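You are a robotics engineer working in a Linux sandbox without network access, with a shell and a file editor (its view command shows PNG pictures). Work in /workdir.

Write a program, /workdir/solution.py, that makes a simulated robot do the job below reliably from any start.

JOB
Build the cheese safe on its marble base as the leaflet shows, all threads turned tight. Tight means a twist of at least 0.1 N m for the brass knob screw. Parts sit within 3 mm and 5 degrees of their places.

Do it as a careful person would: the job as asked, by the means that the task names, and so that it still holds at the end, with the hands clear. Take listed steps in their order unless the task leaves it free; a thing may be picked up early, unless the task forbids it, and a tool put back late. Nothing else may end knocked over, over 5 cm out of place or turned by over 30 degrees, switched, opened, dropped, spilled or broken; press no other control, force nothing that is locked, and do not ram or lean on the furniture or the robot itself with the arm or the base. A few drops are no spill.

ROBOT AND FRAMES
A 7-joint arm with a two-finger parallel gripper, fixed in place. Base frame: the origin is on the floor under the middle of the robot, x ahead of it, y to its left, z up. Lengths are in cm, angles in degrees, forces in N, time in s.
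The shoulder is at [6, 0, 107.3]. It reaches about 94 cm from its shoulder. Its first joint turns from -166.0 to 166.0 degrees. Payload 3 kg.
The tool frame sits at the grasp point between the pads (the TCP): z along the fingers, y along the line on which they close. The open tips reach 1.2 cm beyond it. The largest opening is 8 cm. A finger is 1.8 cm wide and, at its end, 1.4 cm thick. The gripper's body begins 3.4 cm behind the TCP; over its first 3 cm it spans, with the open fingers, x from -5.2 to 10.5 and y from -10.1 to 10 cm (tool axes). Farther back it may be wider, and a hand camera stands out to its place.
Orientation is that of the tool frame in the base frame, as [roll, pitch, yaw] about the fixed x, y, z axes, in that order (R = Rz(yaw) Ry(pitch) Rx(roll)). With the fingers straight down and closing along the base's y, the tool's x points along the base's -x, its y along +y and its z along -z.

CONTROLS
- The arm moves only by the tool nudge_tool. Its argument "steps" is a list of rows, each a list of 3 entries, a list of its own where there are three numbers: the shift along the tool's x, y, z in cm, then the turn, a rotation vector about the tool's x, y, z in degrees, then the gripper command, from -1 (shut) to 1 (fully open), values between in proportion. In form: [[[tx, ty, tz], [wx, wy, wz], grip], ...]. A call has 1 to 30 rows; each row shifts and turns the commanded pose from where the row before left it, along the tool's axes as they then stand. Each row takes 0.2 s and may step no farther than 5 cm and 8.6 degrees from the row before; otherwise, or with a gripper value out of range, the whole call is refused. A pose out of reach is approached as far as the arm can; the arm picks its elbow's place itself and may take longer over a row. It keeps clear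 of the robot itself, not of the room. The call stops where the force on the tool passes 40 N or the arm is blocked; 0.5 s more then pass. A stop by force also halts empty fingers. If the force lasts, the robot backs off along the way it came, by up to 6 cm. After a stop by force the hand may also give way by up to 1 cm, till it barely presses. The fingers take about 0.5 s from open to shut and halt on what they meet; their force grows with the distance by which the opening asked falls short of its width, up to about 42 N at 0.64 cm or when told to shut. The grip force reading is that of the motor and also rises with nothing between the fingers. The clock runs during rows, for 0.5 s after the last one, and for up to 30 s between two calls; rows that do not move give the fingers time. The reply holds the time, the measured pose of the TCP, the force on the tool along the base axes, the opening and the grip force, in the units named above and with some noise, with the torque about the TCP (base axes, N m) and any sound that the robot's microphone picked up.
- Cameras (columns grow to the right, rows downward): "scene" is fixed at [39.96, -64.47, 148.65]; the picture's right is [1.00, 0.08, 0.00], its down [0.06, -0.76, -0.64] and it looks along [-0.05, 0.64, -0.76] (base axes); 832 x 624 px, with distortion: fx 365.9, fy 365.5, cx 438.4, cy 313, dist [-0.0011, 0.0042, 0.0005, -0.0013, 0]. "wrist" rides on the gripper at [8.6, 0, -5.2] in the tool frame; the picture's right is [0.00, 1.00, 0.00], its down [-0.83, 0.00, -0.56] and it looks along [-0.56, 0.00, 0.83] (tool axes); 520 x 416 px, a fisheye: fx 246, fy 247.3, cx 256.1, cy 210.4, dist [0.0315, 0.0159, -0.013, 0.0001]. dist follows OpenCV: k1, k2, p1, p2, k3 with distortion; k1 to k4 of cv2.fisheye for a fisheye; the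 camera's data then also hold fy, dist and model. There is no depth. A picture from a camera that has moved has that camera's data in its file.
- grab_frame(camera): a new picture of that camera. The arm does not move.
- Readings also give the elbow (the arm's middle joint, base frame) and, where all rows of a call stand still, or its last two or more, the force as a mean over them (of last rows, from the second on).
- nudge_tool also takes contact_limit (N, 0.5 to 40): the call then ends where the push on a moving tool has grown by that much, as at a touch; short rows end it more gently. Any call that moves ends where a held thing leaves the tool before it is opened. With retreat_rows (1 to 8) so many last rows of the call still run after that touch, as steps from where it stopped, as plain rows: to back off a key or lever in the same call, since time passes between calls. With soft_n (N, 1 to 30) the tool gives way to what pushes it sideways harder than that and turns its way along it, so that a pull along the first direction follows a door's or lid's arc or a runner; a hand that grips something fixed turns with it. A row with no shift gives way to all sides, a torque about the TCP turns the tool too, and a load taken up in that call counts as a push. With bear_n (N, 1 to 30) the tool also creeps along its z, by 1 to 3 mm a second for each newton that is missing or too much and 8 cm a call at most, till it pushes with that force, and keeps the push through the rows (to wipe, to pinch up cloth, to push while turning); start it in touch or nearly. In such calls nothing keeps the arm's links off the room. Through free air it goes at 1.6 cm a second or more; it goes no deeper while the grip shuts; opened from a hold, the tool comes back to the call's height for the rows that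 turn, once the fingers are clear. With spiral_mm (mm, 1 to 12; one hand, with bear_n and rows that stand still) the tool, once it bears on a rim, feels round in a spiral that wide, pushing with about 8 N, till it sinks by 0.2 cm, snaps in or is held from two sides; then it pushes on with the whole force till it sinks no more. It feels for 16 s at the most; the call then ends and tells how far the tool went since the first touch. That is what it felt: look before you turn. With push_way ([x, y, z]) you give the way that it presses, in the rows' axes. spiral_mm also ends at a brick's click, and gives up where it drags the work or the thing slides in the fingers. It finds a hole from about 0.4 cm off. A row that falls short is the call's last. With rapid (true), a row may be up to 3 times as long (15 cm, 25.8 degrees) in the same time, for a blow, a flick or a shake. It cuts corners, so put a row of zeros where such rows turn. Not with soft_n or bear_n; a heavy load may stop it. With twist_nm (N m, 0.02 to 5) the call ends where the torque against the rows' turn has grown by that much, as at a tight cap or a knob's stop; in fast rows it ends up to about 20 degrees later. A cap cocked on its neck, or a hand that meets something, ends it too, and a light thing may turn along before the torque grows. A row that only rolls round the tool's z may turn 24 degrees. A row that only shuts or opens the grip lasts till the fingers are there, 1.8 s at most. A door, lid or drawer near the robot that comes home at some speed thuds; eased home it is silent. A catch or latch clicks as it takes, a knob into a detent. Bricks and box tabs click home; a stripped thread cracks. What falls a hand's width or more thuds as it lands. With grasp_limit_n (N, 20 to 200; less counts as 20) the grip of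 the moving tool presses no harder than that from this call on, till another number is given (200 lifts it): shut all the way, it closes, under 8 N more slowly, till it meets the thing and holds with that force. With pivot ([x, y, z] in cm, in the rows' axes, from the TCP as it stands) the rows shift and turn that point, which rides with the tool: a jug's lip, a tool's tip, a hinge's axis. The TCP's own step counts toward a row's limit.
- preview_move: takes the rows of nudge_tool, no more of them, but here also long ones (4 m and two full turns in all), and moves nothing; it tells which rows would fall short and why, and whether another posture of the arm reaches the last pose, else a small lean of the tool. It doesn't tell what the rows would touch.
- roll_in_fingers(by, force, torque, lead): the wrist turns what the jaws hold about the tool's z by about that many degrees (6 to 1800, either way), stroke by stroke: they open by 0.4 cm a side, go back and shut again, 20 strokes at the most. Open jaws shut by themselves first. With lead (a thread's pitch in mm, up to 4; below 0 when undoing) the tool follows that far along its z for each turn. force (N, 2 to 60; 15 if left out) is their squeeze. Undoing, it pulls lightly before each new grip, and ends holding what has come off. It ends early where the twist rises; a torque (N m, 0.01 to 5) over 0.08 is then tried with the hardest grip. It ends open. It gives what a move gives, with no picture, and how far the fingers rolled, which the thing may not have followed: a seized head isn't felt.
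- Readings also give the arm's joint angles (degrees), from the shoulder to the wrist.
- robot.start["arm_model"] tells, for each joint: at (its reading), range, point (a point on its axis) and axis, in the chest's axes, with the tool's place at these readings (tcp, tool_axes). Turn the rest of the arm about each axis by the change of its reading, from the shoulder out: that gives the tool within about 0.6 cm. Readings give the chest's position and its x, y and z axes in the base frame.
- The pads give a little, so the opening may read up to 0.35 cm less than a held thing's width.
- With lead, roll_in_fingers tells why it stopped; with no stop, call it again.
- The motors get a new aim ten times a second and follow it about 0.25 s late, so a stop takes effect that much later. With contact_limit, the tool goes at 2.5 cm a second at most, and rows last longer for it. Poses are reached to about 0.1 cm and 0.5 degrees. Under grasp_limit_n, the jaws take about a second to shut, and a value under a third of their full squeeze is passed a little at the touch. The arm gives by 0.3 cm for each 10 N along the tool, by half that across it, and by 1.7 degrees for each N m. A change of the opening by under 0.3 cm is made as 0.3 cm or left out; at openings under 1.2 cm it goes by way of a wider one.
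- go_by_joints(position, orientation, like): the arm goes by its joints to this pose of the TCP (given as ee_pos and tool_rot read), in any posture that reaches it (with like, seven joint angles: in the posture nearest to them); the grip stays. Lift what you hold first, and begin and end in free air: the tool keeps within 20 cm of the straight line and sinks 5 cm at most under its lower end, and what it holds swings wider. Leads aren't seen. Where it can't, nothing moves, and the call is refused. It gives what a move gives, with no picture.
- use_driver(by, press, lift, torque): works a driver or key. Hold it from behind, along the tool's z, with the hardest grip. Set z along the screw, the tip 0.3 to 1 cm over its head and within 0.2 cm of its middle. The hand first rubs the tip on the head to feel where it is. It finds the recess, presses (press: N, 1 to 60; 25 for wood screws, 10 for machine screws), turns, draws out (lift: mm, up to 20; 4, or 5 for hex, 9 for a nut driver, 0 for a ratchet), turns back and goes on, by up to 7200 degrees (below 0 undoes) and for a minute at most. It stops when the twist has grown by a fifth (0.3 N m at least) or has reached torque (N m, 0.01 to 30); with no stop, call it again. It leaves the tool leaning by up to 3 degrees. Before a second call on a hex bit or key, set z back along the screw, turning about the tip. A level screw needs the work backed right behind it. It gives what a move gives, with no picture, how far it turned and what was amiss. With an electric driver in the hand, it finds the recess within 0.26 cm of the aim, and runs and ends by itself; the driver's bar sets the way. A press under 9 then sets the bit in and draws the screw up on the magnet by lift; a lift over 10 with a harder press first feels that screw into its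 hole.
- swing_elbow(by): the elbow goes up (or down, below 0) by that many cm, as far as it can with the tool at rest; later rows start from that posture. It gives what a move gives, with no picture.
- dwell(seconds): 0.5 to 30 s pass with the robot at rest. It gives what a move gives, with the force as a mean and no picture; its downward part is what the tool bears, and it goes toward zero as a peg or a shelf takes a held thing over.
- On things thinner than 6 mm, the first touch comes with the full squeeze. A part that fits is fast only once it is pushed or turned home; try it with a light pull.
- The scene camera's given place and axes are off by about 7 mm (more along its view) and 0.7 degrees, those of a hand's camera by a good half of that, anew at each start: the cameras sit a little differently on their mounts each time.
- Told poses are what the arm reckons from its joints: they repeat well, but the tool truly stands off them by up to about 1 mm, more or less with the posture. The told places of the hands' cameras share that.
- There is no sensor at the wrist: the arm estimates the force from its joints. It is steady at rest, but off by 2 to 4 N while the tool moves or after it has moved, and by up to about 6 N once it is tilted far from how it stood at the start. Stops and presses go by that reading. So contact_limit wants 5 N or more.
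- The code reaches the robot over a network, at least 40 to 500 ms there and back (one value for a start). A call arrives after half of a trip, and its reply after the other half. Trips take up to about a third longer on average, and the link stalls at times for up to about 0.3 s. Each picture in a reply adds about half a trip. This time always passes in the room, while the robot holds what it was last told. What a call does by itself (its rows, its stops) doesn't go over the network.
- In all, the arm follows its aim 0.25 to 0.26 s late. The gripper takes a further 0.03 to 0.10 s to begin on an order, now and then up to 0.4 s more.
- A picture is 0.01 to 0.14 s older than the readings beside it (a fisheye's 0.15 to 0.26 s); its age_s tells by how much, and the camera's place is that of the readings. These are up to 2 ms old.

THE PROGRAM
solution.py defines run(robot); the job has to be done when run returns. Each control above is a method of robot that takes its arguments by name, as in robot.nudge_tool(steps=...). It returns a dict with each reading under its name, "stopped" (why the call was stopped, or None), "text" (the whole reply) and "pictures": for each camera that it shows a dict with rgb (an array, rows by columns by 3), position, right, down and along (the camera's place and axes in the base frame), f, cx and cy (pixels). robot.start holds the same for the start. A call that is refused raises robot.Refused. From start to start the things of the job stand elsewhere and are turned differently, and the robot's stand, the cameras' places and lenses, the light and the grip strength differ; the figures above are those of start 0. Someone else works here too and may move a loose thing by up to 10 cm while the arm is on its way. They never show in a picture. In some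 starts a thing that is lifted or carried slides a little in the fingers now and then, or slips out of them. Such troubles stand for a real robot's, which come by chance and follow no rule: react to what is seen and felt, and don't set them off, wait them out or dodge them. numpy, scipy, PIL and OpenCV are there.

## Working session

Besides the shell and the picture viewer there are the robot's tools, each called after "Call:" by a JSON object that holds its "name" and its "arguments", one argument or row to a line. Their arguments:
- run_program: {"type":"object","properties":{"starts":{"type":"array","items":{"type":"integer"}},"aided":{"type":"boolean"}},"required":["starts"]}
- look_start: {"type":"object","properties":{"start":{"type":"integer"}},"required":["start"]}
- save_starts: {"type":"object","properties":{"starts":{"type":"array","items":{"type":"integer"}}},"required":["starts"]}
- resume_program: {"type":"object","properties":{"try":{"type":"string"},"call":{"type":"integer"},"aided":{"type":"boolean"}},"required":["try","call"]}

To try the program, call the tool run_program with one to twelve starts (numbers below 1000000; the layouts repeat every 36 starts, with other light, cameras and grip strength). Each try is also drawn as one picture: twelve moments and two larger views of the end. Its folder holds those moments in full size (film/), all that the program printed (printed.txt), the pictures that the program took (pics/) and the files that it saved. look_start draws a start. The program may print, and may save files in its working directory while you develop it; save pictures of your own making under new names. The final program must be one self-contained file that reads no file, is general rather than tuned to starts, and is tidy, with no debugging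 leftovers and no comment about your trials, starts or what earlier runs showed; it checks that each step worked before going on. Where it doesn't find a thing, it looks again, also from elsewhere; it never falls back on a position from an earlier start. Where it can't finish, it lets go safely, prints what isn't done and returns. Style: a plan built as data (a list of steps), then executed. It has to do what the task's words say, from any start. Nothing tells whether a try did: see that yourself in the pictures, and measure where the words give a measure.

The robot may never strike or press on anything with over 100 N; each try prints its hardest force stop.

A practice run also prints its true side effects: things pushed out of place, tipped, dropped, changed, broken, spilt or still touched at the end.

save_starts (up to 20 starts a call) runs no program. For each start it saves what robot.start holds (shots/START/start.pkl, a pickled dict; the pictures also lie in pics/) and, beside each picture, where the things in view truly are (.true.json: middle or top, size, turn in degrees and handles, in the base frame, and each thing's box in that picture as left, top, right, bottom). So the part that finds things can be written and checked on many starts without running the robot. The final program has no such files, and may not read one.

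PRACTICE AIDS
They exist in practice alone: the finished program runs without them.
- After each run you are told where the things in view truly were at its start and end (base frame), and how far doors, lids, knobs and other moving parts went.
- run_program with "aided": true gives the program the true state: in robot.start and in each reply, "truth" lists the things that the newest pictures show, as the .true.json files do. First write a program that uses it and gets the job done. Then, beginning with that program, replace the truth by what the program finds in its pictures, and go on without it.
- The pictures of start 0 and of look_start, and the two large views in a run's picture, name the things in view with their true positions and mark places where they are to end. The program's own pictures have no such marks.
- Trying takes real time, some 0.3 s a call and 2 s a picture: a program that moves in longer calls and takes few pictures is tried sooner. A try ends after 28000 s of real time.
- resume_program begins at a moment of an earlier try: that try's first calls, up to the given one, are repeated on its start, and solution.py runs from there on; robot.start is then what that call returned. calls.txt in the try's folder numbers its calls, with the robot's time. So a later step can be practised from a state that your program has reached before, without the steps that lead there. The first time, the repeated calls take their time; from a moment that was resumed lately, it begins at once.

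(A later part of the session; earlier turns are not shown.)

```bash
cd /workdir; cat src/a_geometry.py src/b_shapes.py src/c_parts.py
```

```text
"""Builds the cheese safe on its marble base.

Parts are found in the wrist camera's pictures and measured by fitting their edges. The camera's
mount is calibrated on the base first. Lengths are in cm, angles in degrees, forces in N.
"""
from copy import copy
from functools import cache
from heapq import heappop, heappush
from itertools import count, islice, product
from typing import NamedTuple

import cv2
import numpy as np
from scipy import ndimage
from scipy.optimize import least_squares
from scipy.spatial import cKDTree
from scipy.spatial.transform import Rotation

# ---------------------------------------------------------------------------------- geometry

X, Y, Z = np.eye(3)


def turn(vector):
    """The rotation matrix of a rotation vector."""
    return Rotation.from_rotvec(np.asarray(vector, float), degrees=True).as_matrix()


def turn_of(matrix):
    """The rotation vector of a rotation matrix."""
    return Rotation.from_matrix(matrix).as_rotvec(degrees=True)


def unit(v):
    v = np.asarray(v, float)
    return v / (np.linalg.norm(v, axis=-1, keepdims=True) + 1e-12)


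def norm(v):
    return float(np.linalg.norm(v))


def wrap(angle, period=360.0):
    return (angle + period / 2) % period - period / 2


def heading(v):
    return float(np.degrees(np.arctan2(v[1], v[0])))


def toward(angle):
    return turn(angle * Z) @ X


def angle_between(a, b):
    return float(np.degrees(np.arctan2(norm(np.cross(a, b)), np.dot(a, b))))


def swing(a, b):
    """The smallest rotation that takes direction a to direction b."""
    return turn(unit(np.cross(a, b)) * angle_between(a, b))


class Pose:
    """A place and an orientation."""

    def __init__(self, p=(0, 0, 0), R=None):
        self.p = np.array(p, float)
        self.R = np.eye(3) if R is None else np.array(R, float)

    @staticmethod
    def upright(p, yaw=0.0):
        return Pose(p, turn(yaw * Z))

    def __matmul__(self, other):
        return Pose(self.p + self.R @ other.p, self.R @ other.R)

    def __call__(self, points):
        return np.asarray(points, float) @ self.R.T + self.p

    def inverse(self):
        return Pose(-self.R.T @ self.p, self.R.T)

    def shifted(self, by):
        return Pose(self.p + by, self.R)

    def raised(self, by):
        return self.shifted(by * Z)

    def varied(self, x):
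        """Shifted by x[:3] and turned by x[3:], both in its own axes."""
        return self @ Pose(x[:3], turn(x[3:6]))

    def gap(self, other):
        """The distance and the angle to another pose."""
        return norm(self.p - other.p), norm(turn_of(self.R.T @ other.R))

    @property
    def yaw(self):
        return heading(self.R[:, 0])

    @property
    def lean(self):
        return angle_between(self.R[:, 2], Z)


# ------------------------------------------------------------------------------------ shapes

# What tells an edge's inside from its outside, as weights on the picture's red, green and blue.
ANY, DARK, GREEN, WHITE, BLUE = np.array([[0, 0, 0], [-0.58, -0.58, -0.58], [-1.6, 1.6, 0],
                                          [-0.2, 0.2, 1.0], [-1.0, -0.2, 1.2]])


class Shape:
    """A part as points on its edges and as convex solids that hide what lies behind them."""

    def __init__(self):
        self.rows = np.zeros((0, 12))   # point, tangent, inward direction, contrast
        self.walls = []                 # round walls: their outlines depend on the viewpoint
        self.solids = []                # each as (plane normals, plane offsets)
        self.cloud = np.zeros((0, 3))   # points all over its surface, for keeping clear of it

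    def add(self, points, tangents, inward, contrast):
        columns = np.broadcast_arrays(points, tangents, inward, contrast)
        self.rows = np.vstack([self.rows, np.hstack(columns)])
        return self

    def line(self, a, b, step, inward=Z, contrast=ANY):
        a, b = np.array(a, float), np.array(b, float)
        n = max(1, round(norm(b - a) / step))
        share = (np.arange(n)[:, None] + 1.0) / (n + 1)
        return self.add(a + share * (b - a), unit(b - a), inward, contrast)

    def outline(self, corners, z, step, contrast=ANY):
        """A level polygon, given anticlockwise."""
        points = np.array([(x, y, z) for x, y in corners])
        for a, b in zip(points, np.roll(points, -1, 0)):
            self.line(a, b, step, np.cross(Z, unit(b - a)), contrast)
        return self

    def ring(self, radius, z, count, contrast=ANY, centre=(0, 0)):
        angles = 2 * np.pi * (np.arange(count) + 0.5) / count
        out = np.c_[np.cos(angles), np.sin(angles), np.zeros(count)]
        return self.add(radius * out + (*centre, z), np.cross(Z, out), -out, contrast)

    def block(self, low, high):
        self.solids.append((np.vstack([np.eye(3), -np.eye(3)]), np.r_[high, -np.array(low)]))
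        ticks = [np.linspace(a, b, min(int((b - a) / 1.5) + 2, 21)) for a, b in zip(low, high)]
        points = np.stack(np.meshgrid(*ticks), -1).reshape(-1, 3)
        self.cloud = np.vstack([self.cloud, points[((points == low) | (points == high)).any(1)]])
        return self

    def drum(self, radius, low, high):
        normals = np.array([toward(a) for a in range(0, 360, 18)] + [Z, -Z])
        self.solids.append((normals, np.r_[np.full(20, radius * 0.985), high, -low]))
        rim = radius * normals[:20:1 if radius > 2 else 2]
        self.cloud = np.vstack([self.cloud] + [rim + z * Z for z in np.linspace(
            low, high, int((high - low) / 1.5) + 2)])
        return self

    def include(self, other, pose):
        """Takes in another shape; its round walls count only where they share this one's axis."""
        rows = other.rows
        self.add(pose(rows[:, :3]), rows[:, 3:6] @ pose.R.T, rows[:, 6:9] @ pose.R.T, rows[:, 9:])
        if norm(pose.p[:2]) < 0.2 and pose.lean < 3:
            self.walls += [(z + pose.p[2], *rest) for z, *rest in other.walls]
        self.solids += [(n @ pose.R.T, d + n @ pose.R.T @ pose.p) for n, d in other.solids]
        self.cloud = np.vstack([self.cloud, pose(other.cloud)])
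        return self

    def wall(self, profile, step, contrast=ANY, oval=1.0):
        """The outline of a round wall through (height, radius) pairs; oval scales it along y."""
        heights, radii = np.array(profile, float).T
        z = np.arange(heights[0] + step / 2, heights[-1], step)
        radius = np.interp(z, heights, radii)
        slope = (np.interp(z + 0.02, heights, radii) - np.interp(z - 0.02, heights, radii)) / 0.04
        self.walls.append((z, radius, slope, contrast, oval))
        return self

    def edges(self, eye):
        """The edge rows as seen from a point in the shape's own frame."""
        rows = [self.rows]
        distance, facing = max(np.hypot(eye[0], eye[1]), 1e-6), unit(eye * (1, 1, 0))
        for z, radius, slope, contrast, oval in self.walls:
            cos = (radius + slope * (eye[2] - z)) / distance
            keep = np.abs(cos) < 0.9
            cos, sin = cos[keep, None], np.sqrt(1 - cos[keep, None] ** 2)
            for side in (1, -1):
                out = cos * facing + side * sin * np.cross(Z, facing)
                rows.append(np.hstack([out * (1, oval, 0) * radius[keep, None] + z[keep, None] * Z,
                                       unit(Z + slope[keep, None] * out), -out,
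                                       np.broadcast_to(contrast, out.shape)]))
        return np.vstack(rows)

    def entries(self, eye, points, margin):
        """At what share of the way to each point a ray enters the solids, grown by the margin; 1 if never."""
        first = np.ones(len(points))
        for normals, offsets in self.solids:
            room = offsets + margin - normals @ eye
            rate = (points - eye) @ normals.T
            at = room / np.where(np.abs(rate) < 1e-9, 1e-9, rate)
            enters = np.where(rate < -1e-9, at, 0).max(1)
            leaves = np.where(rate >= -1e-9, at, 1).min(1)
            first = np.where(enters < leaves, np.minimum(first, enters), first)
        return first

    def hides(self, eye, points, margin):
        return self.entries(eye, points, margin) < 1

    def depths(self, points):
        """About how far inside the solids the points are; below zero outside."""
        return np.max([(offsets - points @ normals.T).min(1) for normals, offsets in self.solids], 0)

    @property
    def middle(self):
        return (self.cloud.min(0) + self.cloud.max(0)) / 2


class Relief:
    """The heights of some (shape, pose) items over a floor, as a map."""

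    STEP, CORNER, SIZE = 0.25, np.array([-50, -75]), 760

    def __init__(self, items, floor):
        self.heights = np.full((self.SIZE, self.SIZE), floor, np.float32)
        for shape, pose in items:
            corners, back = self.cells(pose(shape.cloud)), pose.inverse()
            i, j = np.mgrid[tuple(slice(c.min(), c.max() + 1) for c in corners)].reshape(2, -1)
            feet = np.c_[self.CORNER + self.STEP * np.c_[i, j], np.zeros(len(i))]
            tops = 1e6 * (1 - shape.entries(back(feet.mean(0) + 1e6 * Z), back(feet), 0))
            self.heights[i, j] = np.maximum(self.heights[i, j], tops)

    def cells(self, points):
        cells = np.clip((points[..., :2] - self.CORNER) / self.STEP + 0.5, 0, self.SIZE - 1).astype(int)
        return cells[..., 0], cells[..., 1]

    def widened(self, by):
        """With everything wider by so much on each side, or narrower if it is below zero."""
        relief, size = copy(self), 2 * round(abs(by) / self.STEP) + 1
        disc = cv2.getStructuringElement(cv2.MORPH_ELLIPSE, (size, size))
        relief.heights = (cv2.dilate if by > 0 else cv2.erode)(self.heights, disc)
        return relief

    def at(self, points):
        return self.heights[self.cells(points)]

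    def gap(self, points):
        """How far a body of points is over the relief."""
        return (points[..., 2] - self.at(points)).min(-1)


def rectangle(length, width, x=0.0, y=0.0):
    return [(x + i * length / 2, y + j * width / 2) for i, j in ((1, 1), (-1, 1), (-1, -1), (1, -1))]


# ------------------------------------------------------------------------------------- parts
# Each part's frame has its origin at the middle of its foot.

SLAB, ROD_TOP, SOCKET, SOCKET_FLOOR = 2.2, 16.15, 7.0, 0.8
SLEEVE_HIGH, SHELF_HIGH, POST_HIGH, PANEL_HIGH = 4.2, 2.2, 12.0, 9.9
ROOF_PLATE, ROOF_HIGH, KNOB_HIGH, SCREW_HIGH, BLOCK_HIGH = 1.2, 2.8, 2.0, 1.7, 4.5
PANEL_LONG, BAR, DRIVER_LONG, OVAL = 12.9, 1.4, 20.6, 0.94
RACK_HIGH, SEAT, LEAFLET_SLOPE = 2.6, 0.8, 63.0
ROOF_SEAT, KNOB_SEAT = 12.2, 15.0
TABLE_HALF = np.array([65.0, 36.0])
ROUND, BEECH = ("sleeve", "shelf", "knob"), ("sleeve", "shelf", "post")
CORNERS, PITS = rectangle(2 * SOCKET, 2 * SOCKET), rectangle(6, 6)
SLOTS = [(0, y) for y in (-6, -2, 2, 6)]


def base_shape():
    shape = Shape().outline(rectangle(18.38, 18.38), SLAB, 0.6, WHITE)
    for x, y in CORNERS:
        shape.outline(rectangle(2.26, 2.26, x, y), SLAB, 0.3, DARK)
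    shape.wall([(SLAB + 2, 0.67), (ROD_TOP - 0.3, 0.67)], 0.5)
    return shape.block((-9.2, -9.2, 0), (9.2, 9.2, SLAB)).drum(0.68, SLAB, ROD_TOP)


def sleeve_shape():
    shape = Shape().ring(0.74, SLEEVE_HIGH - 0.1, 24, DARK).ring(1.2, SLEEVE_HIGH, 24)
    shape.ring(0.74, 0, 24, DARK).ring(1.2, 0, 24).wall([(0, 1.2), (SLEEVE_HIGH, 1.2)], 0.3)
    return shape.drum(1.2, 0, SLEEVE_HIGH - 0.1)


def shelf_shape():
    shape = Shape().ring(5.4, 0.6, 60).ring(1.4, SHELF_HIGH, 24).ring(0.73, SHELF_HIGH, 20, DARK)
    return shape.drum(5.4, 0, 0.6).drum(1.4, 0.6, SHELF_HIGH)


def post_shape():
    """Its grooves face along x and y."""
    a, g, d = 1.1, 0.36, 0.5
    section = [(a, a), (g, a), (g, d), (-g, d), (-g, a), (-a, a), (-a, -a), (a, -a),
               (a, -g), (d, -g), (d, g), (a, g)]
    shape = Shape().outline(section, POST_HIGH, 0.2).outline(section, 0, 0.25)
    for x, y in section:
        if max(abs(x), abs(y)) == a:
            shape.line((x, y, 0), (x, y, POST_HIGH), 0.7, -unit([x, y, 0]))
    for low, high in (((-a, -a), (d, d)), ((-a, -a), (a, -g)), ((-a, -a), (-g, a)), ((g, g), (a, a))):
        shape.block((*low, 0), (*high, POST_HIGH))
    return shape


def panel_shape():
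    """It is long along x and thin along y."""
    shape = Shape().outline(rectangle(PANEL_LONG, 0.6), PANEL_HIGH, 0.45, GREEN)
    for x, y in rectangle(PANEL_LONG, 0.6):
        shape.line((x, y, 2), (x, y, PANEL_HIGH), 0.9, -np.sign(x) * X)
    return shape.block((-PANEL_LONG / 2, -0.3, 0), (PANEL_LONG / 2, 0.3, PANEL_HIGH))


def roof_shape():
    shape = Shape().outline(rectangle(18, 18), ROOF_PLATE, 0.6)
    shape.ring(2.2, ROOF_HIGH, 32).ring(0.75, ROOF_HIGH, 24, DARK)
    return shape.block((-9, -9, 0), (9, 9, ROOF_PLATE)).drum(2.2, ROOF_PLATE, ROOF_HIGH)


def knob_shape():
    shape = Shape().ring(0.32, KNOB_HIGH, 16, DARK).ring(1.7, KNOB_HIGH - 0.3, 36).ring(1.4, KNOB_HIGH, 24)
    shape.ring(0.75, 0, 24, DARK).ring(1.68, 0, 24).wall([(0, 1.7), (KNOB_HIGH - 0.3, 1.7)], 0.3, WHITE)
    return shape.drum(1.7, 0, KNOB_HIGH - 0.3).drum(1.4, 0, KNOB_HIGH)


def screw_shape():
    shape = Shape().ring(0.5, SCREW_HIGH - 0.1, 20)
    return shape.drum(0.5, SCREW_HIGH - 0.4, SCREW_HIGH - 0.1).drum(0.25, 0, SCREW_HIGH - 0.4)


def shank_shape():
    """What shows of the screw while the fingers cover its head."""
    shape = Shape().wall([(0.15, 0.29), (1.05, 0.29)], 0.1).ring(0.28, 0.12, 16).ring(0.5, SCREW_HIGH - 0.4, 24)
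    return shape.drum(0.28, 0.12, SCREW_HIGH - 0.4).drum(0.5, SCREW_HIGH - 0.4, SCREW_HIGH - 0.1)


def panel_rim_shape():
    """What shows of a panel that is seen edge on, from over its end toward x."""
    shape, a, t = Shape(), PANEL_LONG / 2, 0.3
    for side in (1, -1):
        shape.line((-a, side * t, PANEL_HIGH), (a, side * t, PANEL_HIGH), 0.9, -side * Y, GREEN)
        shape.line((a, side * t, 0), (a, side * t, PANEL_HIGH), 0.9, -side * Y, GREEN)
    for x, z, inward, contrast in ((a, 0, Z, GREEN), (a, PANEL_HIGH, -X, ANY), (-a, PANEL_HIGH, X, GREEN)):
        shape.line((x, -0.2, z), (x, 0.2, z), 0.03, inward, contrast)
    return shape.block((-a, -t, 0), (a, t, PANEL_HIGH))


def panel_frame_shape():
    """A panel's four bars, from any side."""
    shape, flat = Shape(), Pose(PANEL_HIGH / 2 * Z, turn(90 * X))
    for z in (-0.3, 0.3):
        shape.outline(rectangle(PANEL_LONG, PANEL_HIGH), z, 0.9, GREEN)
        shape.outline(rectangle(PANEL_LONG - 2 * BAR, PANEL_HIGH - 2 * BAR)[::-1], z, 0.9, GREEN)
    half = np.array([PANEL_LONG / 2, PANEL_HIGH / 2, 0.3])
    for axis in (X, Y):
        inset = (2 * half - BAR) * axis
        shape.block(-half + inset, half).block(-half, half - inset)
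    return Shape().include(shape, flat)


def whole_screw_shape():
    return shank_shape().ring(0.5, SCREW_HIGH - 0.1, 20)


def holder_shape(length, width, height):
    shape = Shape().outline(rectangle(length, width), height, 0.4)
    return shape.block((-length / 2, -width / 2, 0), (length / 2, width / 2, height))


def driver_shape():
    """Its origin is its tip. Its handle has flats toward x and y, and is wider along x."""
    shape = Shape().wall([(13.9, 1.5), (14.7, 1.58), (15.5, 1.62), (19.3, 1.63)], 0.4, oval=OVAL)
    shape.wall([(10.8, 1.32), (11.8, 1.27)], 0.3, BLUE, OVAL).wall([(0.8, 0.28), (8, 0.28)], 0.6)
    for z, half_x, half_y in ((10.65, 1.2, 1.11), (12.93, 1.32, 1.22)):
        for out, half in ((X, half_x), (-X, half_x), (Y, half_y), (-Y, half_y)):
            side = np.cross(Z, out)
            shape.line(half * (out - 0.4 * side) + z * Z, half * (out + 0.4 * side) + z * Z, 0.15, -out)
    shape.drum(0.27, 0, 10.6).drum(1.1, 10.65, 14).drum(1.4, 14.5, DRIVER_LONG)
    shape.cloud = np.vstack([shape.cloud, Shape().drum(1.6, 14.5, 20).cloud])
    return shape


def leaflet_shape():
    """Its origin is the middle of its lower edge, and it leans back along y."""
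    up = turn(LEAFLET_SLOPE * X) @ Y
    shape = Shape().line(-21 * X, 21 * X, 1.0, up, WHITE)
    for x in (-21, 21):
        shape.line(x * X, x * X + 29.7 * up, 1.0, -np.sign(x) * X, WHITE)
    return shape.include(Shape().block((-21, 0, -0.2), (21, 29.7, 0)), Pose(R=turn(LEAFLET_SLOPE * X)))


SHAPES = {"leaflet": leaflet_shape(), "base": base_shape(), "sleeve": sleeve_shape(), "shelf": shelf_shape(),
          "post": post_shape(), "panel": panel_shape(), "roof": roof_shape(), "knob": knob_shape(),
          "screw": screw_shape(), "stand": holder_shape(11, 11, 2.2),
          "rack": holder_shape(15, 16, 2.6), "block": holder_shape(6, 11, BLOCK_HIGH),
          "driver": driver_shape()}

TABLE = Shape().outline(rectangle(*2 * TABLE_HALF), 0, 1.5).block((*-TABLE_HALF - 0.2, -9), (*TABLE_HALF + 0.2, 0))
HELD_SHAPES = {**SHAPES, "screw": shank_shape(), "panel": panel_rim_shape()}
FALLEN_SHAPES = {**SHAPES, "screw": whole_screw_shape(), "panel": panel_frame_shape()}
```

```bash
cd /workdir; cat src/d_vision.py src/e_tracing.py
```

```text
# ------------------------------------------------------------------------------------ vision

def hand_shape(opening):
    """The fingers and the palm in the tool's frame, as far as they block the wrist camera."""
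    hand, inner = Shape().block((-30, -30, -30), (2.6, 30, -3.7)), opening / 2
    for side in (1, -1):
        for half, near, far, low, high in ((1.0, 0.0, 1.5, -1.2, 1.25), (1.15, 0.5, 2.4, -2.2, -0.3),
                                           (1.3, 0.2, 3.0, -4.0, -1.6)):
            ys = sorted((side * (inner + near), side * (inner + far)))
            hand.block((-half, ys[0], low), (half, ys[1], high))
    return hand


def told_camera(picture):
    axes = np.array([picture[name] for name in ("right", "down", "along")], float).T
    return Pose(picture["position"], Rotation.from_matrix(axes).as_matrix())


def edge_strength(step, contrast):
    """How strong a step in colour is, where it is of the expected kind."""
    grey = step.mean(-1, keepdims=True)
    plain = np.sqrt(3 * grey[..., 0] ** 2 + 4 * ((step - grey) ** 2).sum(-1))
    return np.where(contrast.any(-1), np.maximum((step * contrast).sum(-1), 0), plain)


class View:
    """A wrist picture with the tool's pose and the camera's mount on the tool."""

    def __init__(self, picture, tool, opening, mount):
        self.image = cv2.GaussianBlur(picture["rgb"].astype(np.float32), (0, 0), 0.7)
        self.focal = np.array([picture["f"], picture["fy"]])
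        self.centre = np.array([picture["cx"], picture["cy"]])
        self.distortion = np.r_[1, picture["dist"]][::-1]
        self.tool, self.hand = tool, hand_shape(opening)
        self.blockers = []              # (shape, pose) of known things that may be in the way
        self.camera = tool @ mount

    def imagined(self, tool, blockers):
        """The same camera on the tool at another pose, to foresee what it would show."""
        view = copy(self)
        view.tool, view.camera, view.blockers = tool, tool @ self.tool.inverse() @ self.camera, blockers
        return view

    def project(self, points, camera=None):
        q = (camera or self.camera).inverse()(points)
        radius = np.hypot(q[..., 0], q[..., 1]) + 1e-12
        angle = np.arctan2(radius, q[..., 2])
        scale = angle * np.polyval(self.distortion, np.minimum(angle, 1.6) ** 2) / radius
        return q[..., :2] * scale[..., None] * self.focal + self.centre

    def rays(self, uv):
        """The directions in which pixels look."""
        flat, angles = (uv - self.centre) / self.focal, np.linspace(0, 1.6, 200)
        angle = np.interp(np.linalg.norm(flat, axis=1), angles * np.polyval(self.distortion, angles ** 2), angles)
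        return np.c_[unit(flat) * np.sin(angle)[:, None], np.cos(angle)] @ self.camera.R.T

    def frames(self, uv):
        """Which pixels lie well inside the picture and its round field."""
        half = np.array(self.image.shape[1::-1]) / 2
        return (np.abs(uv - half) < half - 6).all(-1) & (np.linalg.norm(uv - half, axis=-1) < half[0] - 8)

    def shows(self, points):
        """Which points lie in the picture and are not behind the hand or a blocker."""
        inside = self.frames(self.project(points))
        for shape, pose in [(self.hand, self.tool)] + self.blockers:
            back = pose.inverse()
            inside[inside] = ~shape.hides(back(self.camera.p), back(points[inside]), 0.11)
        return inside

    def sample(self, uv, image=None):
        uv = np.asarray(uv, np.float32)
        return cv2.remap(self.image if image is None else image, uv[..., 0], uv[..., 1],
                         cv2.INTER_CUBIC, borderMode=cv2.BORDER_REPLICATE)

    def sight(self, shape, pose):
        """The edges of a shape that this view should show: points, normals in the picture, contrasts."""
        eye = pose.inverse()(self.camera.p)
        rows = shape.edges(eye)
        rows = rows[~shape.hides(eye, rows[:, :3], -0.03)]
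        points = pose(rows[:, :3])
        keep = self.shows(points)
        rows, points = rows[keep], points[keep]
        uv = self.project(points)
        along = self.project(points + 0.02 * rows[:, 3:6] @ pose.R.T) - uv
        inward = self.project(points + 0.02 * rows[:, 6:9] @ pose.R.T) - uv
        normals = unit(along)[:, ::-1] * (1, -1)
        normals *= np.where((normals * inward).sum(1) < 0, -1, 1)[:, None]
        return rows[:, :3], uv, normals, rows[:, 9:]

    def profiles(self, uv, normals, contrasts, reach):
        """How strongly an edge shows at each half pixel along each normal, from -reach to reach."""
        offsets = np.arange(-reach - 0.5, reach + 0.75, 0.5)
        line = uv[:, None] + offsets[None, :, None] * normals[:, None]
        side = normals[:, None, ::-1] * (1, -1)
        colours = sum(self.sample(line + s * side) for s in (-1.2, 0, 1.2)) / 3
        return offsets[1:-1], edge_strength(colours[:, 2:] - colours[:, :-2], contrasts[:, None])

    def match(self, uv, normals, contrasts, reach):
        """The best edge along each normal: its offset in pixels and its strength."""
        offsets, strength = self.profiles(uv, normals, contrasts, reach + 0.5)
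        left, middle, right = strength[:, :-2], strength[:, 1:-1], strength[:, 2:]
        peaks = np.where((middle >= left) & (middle > right), middle, 0)
        best = (np.sqrt(peaks) * np.exp(-0.5 * (offsets[1:-1] / reach) ** 2)).argmax(1)
        i = np.arange(len(uv))
        a, b, c = left[i, best], middle[i, best], right[i, best]
        fine = np.clip(0.5 * (a - c) / np.minimum(a - 2 * b + c, -1e-6), -0.5, 0.5)
        return offsets[1:-1][best] + 0.5 * fine, peaks[i, best]


class Fit:
    """The outcome of an edge fit."""

    def __init__(self, x, errors, strengths):
        self.x, self.count = x, len(errors)
        self.agreeing = (np.abs(errors) < 0.8) & (strengths > 2.5)
        self.quality = float(self.agreeing.mean()) if self.count else 0.0
        self.pose = None

    @property
    def support(self):
        """How many more points agree than chance would give."""
        return (self.quality - 0.45) * self.count


def fit_edges(sightings, spread, reaches, start=None):
    """Fits parameters x, whose prior is zero with the given spread, to the edges in the pictures.

    Each sighting is (view, shape, place); place(x) gives the shape's pose and the camera's.
    """
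    spread = np.array(spread, float)
    free = np.flatnonzero(spread > 0)
    x = np.zeros(len(spread)) if start is None else np.array(start, float)
    errors = strengths = np.zeros(0)
    for reach in reaches:
        found = []
        for view, shape, place in sightings:
            pose, view.camera = place(x)
            points, uv, normals, contrasts = view.sight(shape, pose)
            if len(points):
                offsets, strength = view.match(uv, normals, contrasts, reach)
                found.append((view, place, points, normals, (uv * normals).sum(1) + offsets, strength))
        if not found:
            return Fit(x, np.zeros(0), np.zeros(0))

        def residuals(x):
            parts = []
            for view, place, points, normals, aims, _ in found:
                pose, camera = place(x)
                parts.append((view.project(pose(points), camera) * normals).sum(1) - aims)
            return np.concatenate(parts)

        strengths = np.concatenate([entry[-1] for entry in found])
        errors = residuals(x)
        slopes = np.array([residuals(x + 1e-3 * np.eye(len(x))[i]) - errors for i in free]).T / 1e-3
        trust = strengths ** 2 / (strengths ** 2 + 36)
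        prior, step = spread[free] ** -2, np.zeros(len(free))
        for scale in np.geomspace(reach, max(0.35, reach / 5), 6):
            weights = trust / (1 + ((errors + slopes @ step) / scale) ** 2) ** 2
            step = -np.linalg.solve(slopes.T @ (slopes * weights[:, None]) + np.diag(prior),
                                    slopes.T @ (weights * errors) + prior * x[free])
        x[free] += step
        errors = errors + slopes @ step
    return Fit(x, errors, strengths)


def grid(**axes):
    """All combinations of shifts (x, y, z) and turns (rx, ry, rz), each given as (extent, step)."""
    ticks = [np.arange(-extent, extent + step / 2, step) for extent, step in
             (axes.get(name, (0, 1)) for name in ("x", "y", "z", "rx", "ry", "rz"))]
    return np.stack(np.meshgrid(*ticks), -1).reshape(-1, 6)


def sweep(views, shape, pose, frame, moves):
    """The poses that the moves of a frame give a shape, those whose edges show best first."""
    turns, within, scores = turn(moves[:, 3:]), frame.inverse() @ pose, np.zeros(len(moves))
    for view in views:
        points, _, normals, contrasts = view.sight(shape, pose)
        pick = np.random.default_rng(0).permutation(len(points))[:200 // len(views)]
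        for batch in np.array_split(np.arange(len(moves)), len(moves) // 1000 + 1) if len(pick) else ():
            moved = within(points[pick]) @ turns[batch].transpose(0, 2, 1) + moves[batch, None, :3]
            uv = view.project(frame(moved))
            step = view.sample(uv + 1.5 * normals[pick]) - view.sample(uv - 1.5 * normals[pick])
            strength = edge_strength(step, contrasts[pick])
            scores[batch] += (strength ** 2 / (strength ** 2 + 15 ** 2)).sum(1)
    while scores.max() > 0:
        best = moves[scores.argmax()]
        yield frame.varied(best) @ within
        scores[(np.abs(moves - best) <= 0.21 * np.ptp(moves, axis=0)).all(1)] = 0


def fit_pose(views, shape, pose, spread, frame=None, moves=None, enough=0.88, reaches=(4, 3, 2, 1.5, 1.5)):
    """Refines a shape's pose. The spread says how far it may shift and turn in the given frame.

    Where that doesn't fit well enough, it starts again from the most promising of the moves.
    """
    frame = frame or pose
    within = frame.inverse() @ pose

    def refine(start):
        origin = start @ within.inverse()
        fit = fit_edges([(view, shape, lambda x, view=view: (origin.varied(x) @ within, view.camera))
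                         for view in views], spread, reaches)
        fit.pose = origin.varied(fit.x) @ within
        return fit

    near = refine(pose)
    if moves is None or near.quality >= enough:
        return near
    others = [refine(start) for start in islice(sweep(views, shape, pose, frame, moves), 3)]
    return max([near] + others, key=lambda fit: fit.quality + 0.05 * (fit is near))

# ------------------------------------------------------------------------------ fallen parts

BINS, BIN_OFFSET, BIN_SIZE = (32, 56, 80), (22, 24, 44), np.float32([0.12, 0.025, 0.035])
SLID_ON_TABLE = grid(x=(1.5, 0.15), y=(1.5, 0.15), rz=(4.5, 1.5))
UPRIGHT, UPSIDE_DOWN, ON_SIDE = np.eye(3), turn(180 * unit(X + Y)), turn(90 * X)
# How a part may lie on something level. Any other way counts as leaning.
LANDINGS = {"sleeve": [UPRIGHT, ON_SIDE], "shelf": [UPRIGHT], "post": [UPRIGHT, ON_SIDE], "panel": [ON_SIDE],
            "roof": [UPRIGHT], "knob": [UPRIGHT, UPSIDE_DOWN, ON_SIDE], "screw": [UPSIDE_DOWN, turn(77 * X)],
            "driver": [ON_SIDE]}
# The turns about its middle after which a part fills about the same space.
LOOKALIKES = {"post": [turn(a * Z) for a in range(45, 360, 45)], "driver": [turn(90 * Z)], "panel": [turn(90 * Y)],
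              "roof": [turn(45 * Z)], "screw": [UPSIDE_DOWN]}


def colour_bins(view, on_table, scale):
    """Each pixel's colour relative to that of the table within some pixels of it, which evens out the light."""
    colours = tints(cv2.GaussianBlur(view.image, (0, 0), 0.7))
    small, weights = colours[::4, ::4], np.float32(on_table[::4, ::4, None])
    trust = weights
    for _ in range(3):
        sums = np.dstack([small * trust, trust])
        sums = cv2.GaussianBlur(sums, (0, 0), scale / 4) + 0.02 * sums.mean((0, 1))
        table = sums[..., :3] / (sums[..., 3:] + 1e-9)
        trust = weights / (1 + (((small - table) / BIN_SIZE) ** 2).sum(-1, keepdims=True) ** 2)
    colours -= cv2.resize(np.float32(table), colours.shape[1::-1])
    colours[(colours[..., 0] < -1) & (colours[..., 2] < 0.5)] = (-1.5, 0, 0)     # black has no hue
    return np.ravel_multi_index(np.moveaxis((colours / BIN_SIZE + BIN_OFFSET).astype(int), -1, 0), BINS, mode="clip")


def blur_for(kind):
    return 70 if kind in ("shelf", "roof") else 20


def palette(bins, spread):
    """How common each colour is among the given ones, with some spread in brightness."""
    counts = np.bincount(bins, minlength=np.prod(BINS)).reshape(BINS) / max(len(bins), 1)
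    return ndimage.gaussian_filter(counts.astype(np.float32), (spread, 0.8, 0.8)).ravel()


def render(view, items, margin):
    """For each pixel, the distance to the nearest of the (shape, pose) items and its index; -1 for none."""
    height, width = view.image.shape[:2]
    uv = np.stack(np.meshgrid(np.arange(0.5, width, 2), np.arange(0.5, height, 2)), -1).reshape(-1, 2)
    rays, eye, far = view.rays(uv), view.camera.p, 200.0
    distances, indices = np.where(view.frames(uv), far, 0), np.full(len(uv), -1)
    for index, (shape, pose) in enumerate(items + [(view.hand, view.tool)]):
        back, offset = pose.inverse(), pose(shape.middle) - eye
        beyond = norm(offset) ** 2 - (norm(np.ptp(shape.cloud, axis=0)) / 2 + margin) ** 2
        near = np.flatnonzero((rays @ offset > np.sqrt(max(beyond, 0))) | (beyond < 0))
        hit = far * shape.entries(back(eye), back(eye + far * rays[near]), margin)
        nearer = hit < distances[near]
        distances[near[nearer]], indices[near[nearer]] = hit[nearer], index
    return [np.kron(a.reshape(height // 2, -1), np.ones((2, 2), a.dtype))
            for a in (distances.astype(np.float32), indices.astype(np.int8))]


class Clues:
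    """Where pictures show a part's colours in place of what is known to be there. The scene's first item is the table."""

    def __init__(self, views, scene, part):
        self.views, self.kind, self.shape = views, part.kind, FALLEN_SHAPES[part.kind]
        self.relief = Relief(scene, 0)
        self.distances, indices = map(np.array, zip(*(render(view, scene, 0.2) for view in views)))
        self.distances[indices < 0] = 0
        bins = np.array([colour_bins(view, index == 0, blur_for(part.kind)) for view, index in zip(views, indices)])
        signs = np.zeros(bins.shape, np.float32)
        for index in np.unique(indices):
            where = indices == index
            signs[where] = ((part.colours / (part.colours + palette(bins[where], 0.7) + 2e-4)) ** 2)[bins[where]]
        self.signs = [(sign + cv2.morphologyEx(sign, cv2.MORPH_CLOSE, np.ones((7, 7)))) / 2 for sign in signs]

    def at(self, points):
        """From 0 to 1, how much the pictures speak for the part being at each point."""
        total, count = 0, min(1.0, 0.2 * len(self.views))
        for view, distances, signs in zip(self.views, self.distances, self.signs):
            u, v = np.clip(view.project(points) + 0.5, 0, np.array(signs.shape[::-1]) - 1).astype(int).T
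            shown = np.linalg.norm(points - view.camera.p, axis=-1) < distances[v, u].T + 0.6
            total, count = total + shown * signs[v, u].T, count + shown
        return total / count

    def spots(self, low, high, count):
        """The likeliest places for the part in a box, among those that are near to something it could rest on."""
        size = np.ptp(self.shape.cloud, axis=0)
        ticks = [np.arange(a, b, np.clip(size.min() / 2, 0.5, 0.9)) for a, b in zip(low, high)]
        level = np.stack(np.meshgrid(*ticks[:2], [0.0], indexing="ij"), -1)[:, :, 0]
        score = ndimage.uniform_filter(np.stack([np.float32(self.at(level + z * Z)) for z in ticks[2]], -1), 2)
        best = np.argsort(-score, axis=None)[:20000]
        spots = np.transpose([t[i] for t, i in zip(ticks, np.unravel_index(best, score.shape))])
        spots = spots[spots[:, 2] - self.relief.widened(2).at(spots) < size.max() + 0.3]
        for _ in range(count):
            if len(spots):
                yield spots[0]
                spots = spots[np.linalg.norm((spots - spots[0])[:, :2], axis=1) > 3]

    def settle(self, spot):
        """Breeds resting poses around a spot toward those that cover the clues best.

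        Gives the best score, and (pose, whether it is level) for each of the part's landings and for leaning.
        """
        shape, rng, relief = self.shape, np.random.default_rng(0), self.relief.widened(-0.25)
        size = np.ptp(shape.cloud, axis=0)
        points = (rng.random((20000, 3)) - 0.5) * (size + 2) + shape.middle
        depths, gap = shape.depths(points), min(0.9, 0.4 * size.max())
        inside, outside = points[depths > 0][:50], points[(depths < -gap / 2) & (depths > -gap)][:40]
        centre, score, found = inside.mean(0), 0.0, []
        for landing in LANDINGS[self.kind] + [None]:
            level = landing is not None
            R = turn(rng.uniform(0, 360, (200, 1)) * Z) @ landing if level else Rotation.random(1000, rng).as_matrix()
            p = spot - np.einsum("nij,nj->ni", R, rng.choice(inside, len(R)) - centre)
            for scale in np.geomspace(1, 0.12, 14):
                turns = R.transpose(0, 2, 1)
                p[:, 2] -= relief.gap((shape.cloud - centre) @ turns + p[:, None])
                within, without = (self.at((points - centre) @ turns + p[:, None]) for points in (inside, outside))
                scores = within.mean(1) - 0.7 * without.mean(1)
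                best = np.argsort(-scores)[:12 if level else 40]
                pose = Pose(p[best[0]], R[best[0]]) @ Pose(-centre)
                jolts = rng.normal(size=(8 * len(best), 6)) * scale * (1, 1, 0, not level, not level, 1)
                jolts[:len(best)] = 0
                p = np.tile(p[best], (8, 1)) + jolts[:, :3] * (0.15 + 0.04 * size.max())
                R = turn(jolts[:, 3:] * 90 / (3 + size.max())) @ np.tile(R[best], (8, 1, 1))
            score, found = max(score, scores.max()), found + [(pose, level)]
        return score, found

    def misfit(self, pose):
        """How far the part would hover over what is known, or sink into it."""
        points = pose(self.shape.cloud)
        return max(self.relief.widened(0.5).gap(points), -self.relief.widened(-0.5).gap(points), 0)


def turned_about_middle(shape, pose, R):
    return pose @ Pose(shape.middle - R @ shape.middle, R)


def fit_fallen(views, kind, pose, level=False, doubt=1.0):
    """Refines the pose of a part that may lie anyhow, or that stays as level as it is."""
    shape = FALLEN_SHAPES[kind]
    tips, spin = min(8.0, 40 / np.ptp(shape.cloud, axis=0).max()), 0 if kind in ROUND + ("screw",) else 6
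    frame = Pose(pose(shape.middle), None if level else pose.R)
    spread = doubt * np.array([0.4, 0.4, 0, 0, 0, 6] if level else [0.4, 0.4, 0.4, tips, tips, spin])
    fit = fit_pose(views, shape, pose, spread, frame, reaches=(7, 5, 4, 3, 2, 1.5, 1.5)[-3 - round(4 * doubt):])
    dbg_fit(kind, views, shape, pose, fit, "fallen")
    return fit


def fit_lookalikes(views, kind, pose, level):
    """Of the poses nearby that fill about the same space, the one whose edges fit best."""
    shape, fits = FALLEN_SHAPES[kind], []
    for R in [np.eye(3)] + LOOKALIKES.get(kind, []):
        start = turned_about_middle(shape, pose, R)
        if level:
            start = next(sweep(views, shape, start, Pose(start(shape.middle)), SLID_ON_TABLE), start)
        fits.append(fit_fallen(views, kind, start, level, 0.5 if level else 1.0))
    return fit_fallen(views, kind, max(fits, key=lambda fit: fit.support).pose, doubt=0.3)
```

```bash
cd /workdir; cat src/g_bench.py
```

```text
# ------------------------------------------------------------------------------------- bench

CRUISE = 24.7           # the empty hand's height over the table, clear of all but the leaflet
HEADROOM, SIDEROOM = 3.0, 2.5
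SURVEY = ([(48, a, 108, -8) for a in (55, 75, 95)] + [(68, a, 106, -15) for a in range(85, -16, -20)]
          + [(48, a, 108, -8) for a in (-25, -5, 15, 35)])      # distance, azimuth, height, tilt
CONTENTS = {"stand": [("post", (x, y, SEAT)) for x, y in PITS],
            "rack": [("panel", (x, y, SEAT)) for x, y in SLOTS],
            "block": [("screw", (0, -3, 3.2)), ("driver", (0, 3, 0.5))]}


class Thing:
    """Something on the table. One that is carried by another, or by the arm, is placed in that frame."""

    def __init__(self, kind, place=None, carrier=None):
        self.kind, self.shape, self.place, self.carrier = kind, SHAPES[kind], place, carrier
        self.lost = False       # its place is unknown
        self.fallen = False     # it may lie anyhow and on anything
        self.colours = None     # how common each colour is on it
        self.home = None        # its seat in the holder that it was taken from

    @property
    def pose(self):
        return self.carrier.pose @ self.place if self.carrier else self.place

    @pose.setter
    def pose(self, pose):
        self.place = self.carrier.pose.inverse() @ pose if self.carrier else pose

    @property
    def ground(self):
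        """What stands on the table for it: its holder, or itself."""
        return self.carrier if isinstance(self.carrier, Thing) else self

    def hand_to(self, carrier):
        pose, self.carrier = self.pose, carrier
        self.pose = pose


class Bench:
    """What is known of the table, and the ways to move over it and to look at it."""

    def __init__(self, arm):
        self.arm, self.things = arm, []
        self.table_z = self.table_tint = self.table = None

    def all(self, kind):
        return [thing for thing in self.things if thing.kind == kind]

    def one(self, kind):
        return self.all(kind)[0]

    def load(self, carrier):
        return [thing for thing in self.things if thing.carrier is carrier]

    def standing(self, *exempt):
        """The things whose places are known, but for what the hand holds."""
        return [thing for thing in self.things
                if thing not in exempt and thing.carrier is not self.arm and not thing.lost]

    def surroundings(self, *exempt):
        """All standing things as one shape."""
        shape = Shape()
        for thing in self.standing(*exempt):
            shape.include(thing.shape, thing.pose)
        return shape

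    def items(self, *exempt):
        return [(thing.shape, thing.pose) for thing in self.standing(*exempt)]

    def scene(self, *exempt):
        """The table and what stands on it, as (shape, pose)."""
        return [(TABLE, self.table)] + self.items(*exempt)

    def from_edge(self, point):
        """How far inside the table's outline a point lies."""
        return (TABLE_HALF - np.abs(self.table.inverse()(point)[:2])).min()

    def table_gap(self, points):
        return -TABLE.depths(self.table.inverse()(points)).max()

    def free_spots(self, part):
        """Places on the table with room around them, the handiest first."""
        spots = spots_in_reach(50, self.table_z)
        rooms = cKDTree(self.surroundings(part).cloud[:, :2]).query(spots[:, :2])[0]
        merits = np.array([min(room, 12, 1.5 * self.from_edge(spot)) - 0.04 * norm(spot - part.pose.p)
                           - 0.5 * max(0.0, norm(spot - SHOULDER) - 80) for spot, room in zip(spots, rooms)])
        merits[rooms < np.abs(part.shape.cloud[:, :2]).max() * 1.42 + 1] = -99
        for _ in range(5):
            spot = spots[merits.argmax()]
            merits[np.linalg.norm(spots - spot, axis=1) < 7] -= 50
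            yield spot

    # Moving

    def way_to(self, goal, low):
        """Stations that lead over everything to above the goal.

        A held part is carried low, to keep a fall short. The empty hand cruises, or if low keeps the goal's height.
        """
        arm, shares = self.arm, np.linspace(0, 1, 40)[:, None]
        relief = Relief(self.items(), self.table_z).widened(SIDEROOM)
        start, end = arm.stations_to(goal)
        line = start + shares * (end - start)
        least = np.maximum(line[:, 2], self.table_z + CRUISE)
        if self.load(arm) or low:
            least = np.r_[np.full(len(line) - 1, low * end[2]), end[2]]
        body = np.vstack([hand_cloud(arm.width)] + [held.place(held.shape.cloud) for held in self.load(arm)])
        bodies = np.array([body @ pose_at(station).R.T for station in line])
        across = unit(np.cross(Z, end[:3] - start[:3]))

        def bent(first, second):
            way = line.copy()
            way[:, :3] += 3 * shares * (1 - shares) * ((1 - shares) * first + shares * second) * across
            needed = way[:, 2] + HEADROOM - relief.gap(bodies + way[:, None, :3])
            way[:, 2] = ndimage.grey_closing(np.maximum(needed, least), 5)
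            return way

        def risk(way):
            falls = way[:, 2] + bodies[..., 2].min(1) - self.table_z
            exposure = [1 + 0.25 * fall + 0.7 * max(0.0, 8 - self.from_edge(p)) + max(0.0, norm(p - SHOULDER) - 82)
                        for fall, p in zip(falls, way[:, :3])]
            return np.linalg.norm(np.diff(way[:, :3], axis=0, prepend=[start[:3]]), axis=1) @ exposure

        bends = product(range(-24, 25, 12), repeat=2)
        way = min((bent(*bend) for bend in bends), key=risk) if self.load(arm) else bent(0, 0)
        tall = self.surroundings().cloud
        tall = tall[tall[:, 2] > self.table_z + 10]
        for station in way:
            station[2] += next((extra for extra in range(0, 12, 2) if clearance(
                within_reach(pose_at(station).raised(extra)), arm.width, tall) > 1.5), 12)
        stairs = np.repeat(way, 2, axis=0)
        stairs[1:-1, 2] = np.repeat(np.maximum(way[1:, 2], way[:-1, 2]), 2)
        return [start, *stairs]

    def fly(self, goal, low=False):
        """Goes over everything to above the goal, as near as the arm reaches at that height."""
        arm, loaded = self.arm, bool(self.load(self.arm))
        spare = min(1.2, max(0.3, min(spare_reach(arm.aim), spare_reach(goal))))
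        path = [within_reach(pose, spare) for pose in through(self.way_to(goal, low), 2 if loaded else 3.5)]
        arm.go(path)
        arm.raise_elbow()
        if arm.aim.gap(path[-1])[0] > 0.3 or arm.aim.gap(path[-1])[1] > 1:
            arm.move(path[-1])

    def look_from(self, tool, low=False):
        self.fly(tool, low)
        return self.arm.picture()

    # Measuring

    def outline_of(self, thing):
        """The shape of a thing with all that sits in it."""
        shape = Shape().include(thing.shape, Pose())
        for part in self.load(thing):
            shape.include(part.shape, part.place)
        if thing.kind == "rack":        # panels lean in its slots
            shape.rows = thing.shape.rows
        if any(part.kind == "roof" for part in self.load(thing)):
            shape.rows = shape.rows[shape.rows[:, 2] > ROOF_SEAT + 1]
            shape.walls = [(z[z > KNOB_SEAT], radius[z > KNOB_SEAT], slope[z > KNOB_SEAT], *rest)
                           for z, radius, slope, *rest in shape.walls]
        return shape

    def blockers(self, thing, tool, near):
        """What may hide a thing near a point from the camera."""
        return [(other.shape, tool @ other.place if other.carrier is self.arm else other.pose)
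                for other in self.things if thing not in (other, other.carrier) and not other.lost
                and (other.carrier is self.arm or norm(other.pose.p - near) < 35)]

    def fit(self, thing, views, spread, pose=None, **options):
        """Fits a thing, with all that sits in it, to the pictures."""
        shape, pose = self.outline_of(thing), pose or thing.pose
        for view in views:
            view.blockers = self.blockers(thing, view.tool, pose.p)
        fit = fit_pose(views, shape, pose, spread, **options)
        dbg_fit(thing.kind, views, shape, pose, fit)
        return fit

    def confirm(self, thing, view, doubt=0.3):
        """Whether a thing that stands on the table is about where it was; its place is refined if so."""
        if thing.fallen:
            view.blockers = self.blockers(thing, view.tool, thing.pose.p)
            fit = fit_fallen([view], thing.kind, thing.pose, doubt=0.15)
            return fit.quality > 0.3 or fit.count < 20
        spin, least = 0 if thing.kind in ROUND else 3 * doubt, 0.72 if thing.kind == "rack" else 0.58
        fit = self.fit(thing, [view], (doubt, doubt, 0.04, 0, 0, spin), moves=SLID_ON_TABLE,
                       enough=least + (0.16 if doubt > 0.25 else 0.02))
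        if fit.quality < least or fit.count < 20:
            return False
        thing.pose = Pose.upright([*fit.pose.p[:2], self.table_z], fit.pose.yaw)
        return True

    # Finding

    def survey(self, turned=0.0):
        """Pictures of the whole table, from high up."""
        arm, views = self.arm, []
        for distance, angle, height, tilt in SURVEY:
            angle += turned
            tool = Pose(around(distance, angle, height), pointing(angle, tilt))
            if self.table_z is None:
                start, end = arm.stations_to(tool)
                arm.go(through([start, np.r_[start[:2], end[2], start[3:]], end], 3.5))
            else:
                self.fly(tool)
            views.append(arm.picture())
        return views

    def chart(self, views, centre=None, half=None):
        low, high = ((-20, -65), (105, 105)) if centre is None else (centre[:2] - half, centre[:2] + half)
        for view in views:
            view.camera = view.tool @ self.arm.mount
            view.blockers = [(held.shape, view.tool @ held.place) for held in self.load(self.arm)]
        return Chart(views, self.table_tint, self.table_z, low, high)

    def find_table(self, chart):
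        """Fits the table's outline to the views from over it, in which its sides are hidden."""
        def fit(pose):
            views = [view for view in chart.views if (np.abs(pose.inverse()(view.camera.p)[:2]) < TABLE_HALF).all()]
            return fit_pose(views, TABLE, pose, (1, 1, 0, 0, 0, 1), reaches=(9, 7, 5, 4, 3, 2, 1.5))

        best = max(map(fit, chart.table_poses()), key=lambda fit: fit.support)
        dbg("table", best.quality, best.pose.p, best.pose.yaw)
        if best.quality < 0.5:
            raise Trouble("the table's edges were not found")
        self.table = best.pose

    def find(self, thing, chart, yaws=None, rough=False):
        """Looks for a thing in the chart and checks the likeliest places by their edges."""
        period, least, looks = LOOKS[thing.kind]
        if any(part.kind == "roof" for part in self.load(thing)):
            looks = [(material, ROOF_SEAT + height, *rest) for material, height, *rest in LOOKS["roof"][2]]
        distances = np.linalg.norm(chart.places - SHOULDER[:2], axis=-1)
        allowed = (distances > 28) & (distances < 108)
        if self.table:
            allowed &= chart.within(self.table(TABLE.cloud))
        for other in self.standing(thing) if thing.lost else ():
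            if other.carrier is None:
                allowed &= ~chart.within(other.pose(other.shape.cloud))
        spread = (0.5, 0.5, 1.5 * rough, 3 * (thing.kind == "leaflet"), 0, 3 * (thing.kind not in ROUND))
        reaches = (10, 8, 6, 4, 3, 2) if rough or thing.kind == "leaflet" else (4, 3, 2, 1.5)
        found = []
        for score, pose in chart.candidates(looks, yaws or range(0, period or 1, 6), allowed, 3):
            if score > least and not (found and found[0][0] > score + 1):
                views = sorted(chart.views, key=lambda v: norm(v.camera.p - pose.p) - 99 * v.shows(pose.p[None])[0])
                fit = self.fit(thing, views[:1 if rough else 4], spread, pose, reaches=reaches,
                               moves=SLID_ON_TABLE, enough=0.74)
                if fit.quality > 0.55:
                    found.append((score + fit.quality, fit.pose))
        if found:
            thing.pose, thing.lost = max(found, key=lambda entry: entry[0])[1], False
        dbg("find", thing.kind, [(round(float(f[0]), 2), f[1].p) for f in found])
        return bool(found)

    def discover(self, kind, chart, **options):
        """Adds a thing, with what it holds, if the chart shows it."""
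        thing = Thing(kind, Pose())
        group = [thing] + [Thing(part, Pose(at), thing) for part, at in CONTENTS.get(kind, [])]
        thing.lost = True
        self.things += group
        if not self.find(thing, chart, range(-150, 30, 4) if kind == "leaflet" else None, **options):
            del self.things[-len(group):]
        return not thing.lost

    def find_again(self, thing):
        """Looks for a thing that is no longer where it was: nearby first, then everywhere."""
        dbg("find again", thing.kind)
        if thing.fallen:
            return self.trace(thing)
        was, facing = thing.pose, azimuth(thing.pose.p)
        yaws = None if thing.kind in ROUND else list(was.yaw + np.arange(-45, 46, 5))
        views = [self.look_from(Pose(was.p + 32 * Z + 9 * toward(facing + side), pointing(facing + yaw, -8)))
                 for side, yaw in ((120, 0), (0, -20), (-120, 0))]
        if not (self.find(thing, self.chart(views, was.p, 28), yaws) or
                self.find(thing, self.chart(self.survey()), yaws)):
            raise Trouble(f"the {thing.kind} was not found again")

    # Tracing a fallen part

    def learn_colours(self, part, views):
        """Notes a part's colours, to know it again. Of beech, only the lit faces differ from the table."""
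        scene, bins = self.scene(part) + [(FALLEN_SHAPES[part.kind], part.pose)], []
        for view in views:
            indices = render(view, scene, -0.08)[1]
            bins.append(colour_bins(view, indices == 0, blur_for(part.kind))[indices == len(scene) - 1])
        bins = np.sort(np.concatenate(bins))
        part.colours = palette(bins[int(0.7 * len(bins)):] if part.kind in BEECH else bins, 1.5)

    def guesses(self, part, views, low, high, count, hunch=None):
        """How a part may lie in a box, as (colour score, edge fit) for the three likeliest spots and for a hunch."""
        shape, scene, found = FALLEN_SHAPES[part.kind], self.scene(part), []
        clues = Clues(views, scene, part)
        settled = sorted(map(clues.settle, clues.spots(low, high, count)), key=lambda entry: -entry[0])
        for score, ways in settled:
            middle = ways[-1][0](shape.middle)
            if len(found) < 4 and all(norm(middle - fit.pose(shape.middle)) > 1.0 for _, fit in found):
                near = sorted(views, key=lambda view: norm(view.camera.p - middle))[:5]
                for view in near:
                    view.blockers = scene[1:]
                fits = [fit_lookalikes(near, part.kind, *way) for way in ways + [(hunch, False)] * bool(hunch and not found)]
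                for fit in fits:
                    fit.quality -= 0.3 * clues.misfit(fit.pose)
                found.append((score, max(fits, key=lambda fit: fit.support)))
                dbg("guess", part.kind, (score, found[-1][1].quality), found[-1][1].count, found[-1][1].pose(shape.middle), found[-1][1].pose.lean, tuple(fit.quality for fit in fits))
        dbg_guess(self, part, views, low, high, count, hunch)
        return found

    def views_round(self, point, low=False):
        facing = azimuth(point)
        return [self.look_from(Pose(point - 3 * toward(facing + yaw), pointing(facing + yaw)), low)
                for yaw in ((-65, 45, 155) if low else (195, 120, 45, -30, -105))]

    def examine(self, part, far_views=()):
        """Looks closely at a fallen part from all round, from over its full length; tells whether it is there."""
        shape = FALLEN_SHAPES[part.kind]
        middle, size = part.pose(shape.middle), np.ptp(shape.cloud, axis=0).max()
        over = np.r_[middle[:2], part.pose(shape.cloud)[:, 2].min() + min(size, 13) + 4]
        views = self.views_round(over, low=True) + list(far_views)
        found = self.guesses(part, views, middle - size / 3 - 1, middle + size / 3 + 1, 2, part.pose)
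        dbg_truth(part.kind)
        fits = [fit for _, fit in found if fit.quality > 0.52]
        if fits:
            part.pose = max(fits, key=lambda fit: fit.support).pose
        return bool(fits)

    def trace(self, part):
        """Finds a part however it lies: near where it was last known to be, or else anywhere on the table."""
        self.arm.grip(OPEN)
        fell = np.r_[part.pose.p[:2], self.table_z + 0.3]
        part.carrier, part.place, part.lost, part.fallen = None, Pose(fell), True, True
        views, corners = self.views_round(fell), self.table(TABLE.cloud)[:, :2]
        dbg("TRACE", part.kind, fell); dbg_truth(part.kind)
        for low, high in ((fell[:2] - 22, fell[:2] + 22), (corners.min(0), corners.max(0))):
            found = self.guesses(part, views, [*low, fell[2]], [*high, fell[2] + 19], 9)
            for _, fit in sorted(found, key=lambda e: 0.005 * norm(e[1].pose.p - fell) - e[0] - e[1].quality):
                if norm(fit.pose.p - SHOULDER) < 100:
                    part.place, part.lost = fit.pose, False
                    if self.examine(part, views[:5:2]):
                        return
                    part.place, part.lost = Pose(fell), True
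            if len(views) == 5:
                views += self.survey()
        raise Trouble(f"the {part.kind} was not found again")

    # Calibrating

    def calibrate(self):
        """Finds the camera's true mount and the hand's lean from views of the base, and the table's height by touch."""
        arm, base = self.arm, self.one("base")
        facing, start, views = azimuth(base.pose.p), base.pose, []
        for yaw, tilt, ahead in ((0, 20, -12), (-80, 0, 0), (0, -25, 6), (90, 0, 0), (170, 0, 0)):
            views.append(self.look_from(Pose(start.p + ahead * toward(facing + yaw), pointing(facing + yaw, tilt))))

        def placed(x, view):
            return start.varied([*x[6:9], 0, 0, x[9]]), skewed(view.tool, x[10:]) @ arm.told_mount.varied(x)

        def solve(x, doubt):
            sightings = [(view, base.shape, lambda x, view=view: placed(x, view)) for view in views]
            fit = fit_edges(sightings, [0.5] * 3 + [0.7] * 3 + [1, 1, doubt, 2, 0.2, 0.2], (4, 3, 2, 1.5, 1.5), x)
            dbg("calibration", fit.x, fit.quality, start.p)
            return fit, placed(fit.x, views[0])[0]

        marks = np.array([(x, y, SLAB) for x, y in CORNERS] + [ROD_TOP * Z])
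        wide = grid(x=(2.4, 0.3), y=(2.4, 0.3), z=(2, 0.5), rz=(2, 2))
        seen = [view.project(self.fit(base, [view], (1, 1, 1, 1, 1, 2), moves=wide).pose(marks)) for view in views]

        def misses(x):
            return np.concatenate([x] + [(view.project(placed(x, view)[0](marks), placed(x, view)[1]) - uv).ravel()
                                         for view, uv in zip(views, seen)])

        fit, pose = solve(least_squares(misses, np.zeros(12), loss="soft_l1").x, 1.5)
        if fit.quality < 0.75:
            return False
        arm.grip(0)
        on_rod = Pose(pose.p + (ROD_TOP + TIP) * Z, pointing(facing + 170))
        arm.creep(on_rod.raised(1.5))
        missed = arm.feel(on_rod.raised(-1.0), pace=0.1)
        touched = arm.pose.p[2] - ROD_TOP - TIP
        arm.move(arm.aim.raised(3))
        arm.grip(OPEN)
        if missed:
            return False
        start = pose.raised(touched - pose.p[2])
        fit, base.pose = solve(np.r_[fit.x[:6], np.zeros(4), fit.x[10:]], 0.03)
        self.table_z, arm.mount, arm.skew = base.pose.p[2], arm.told_mount.varied(fit.x), fit.x[10:]
        arm.aim = skewed(arm.aim, arm.skew)
        return True
```

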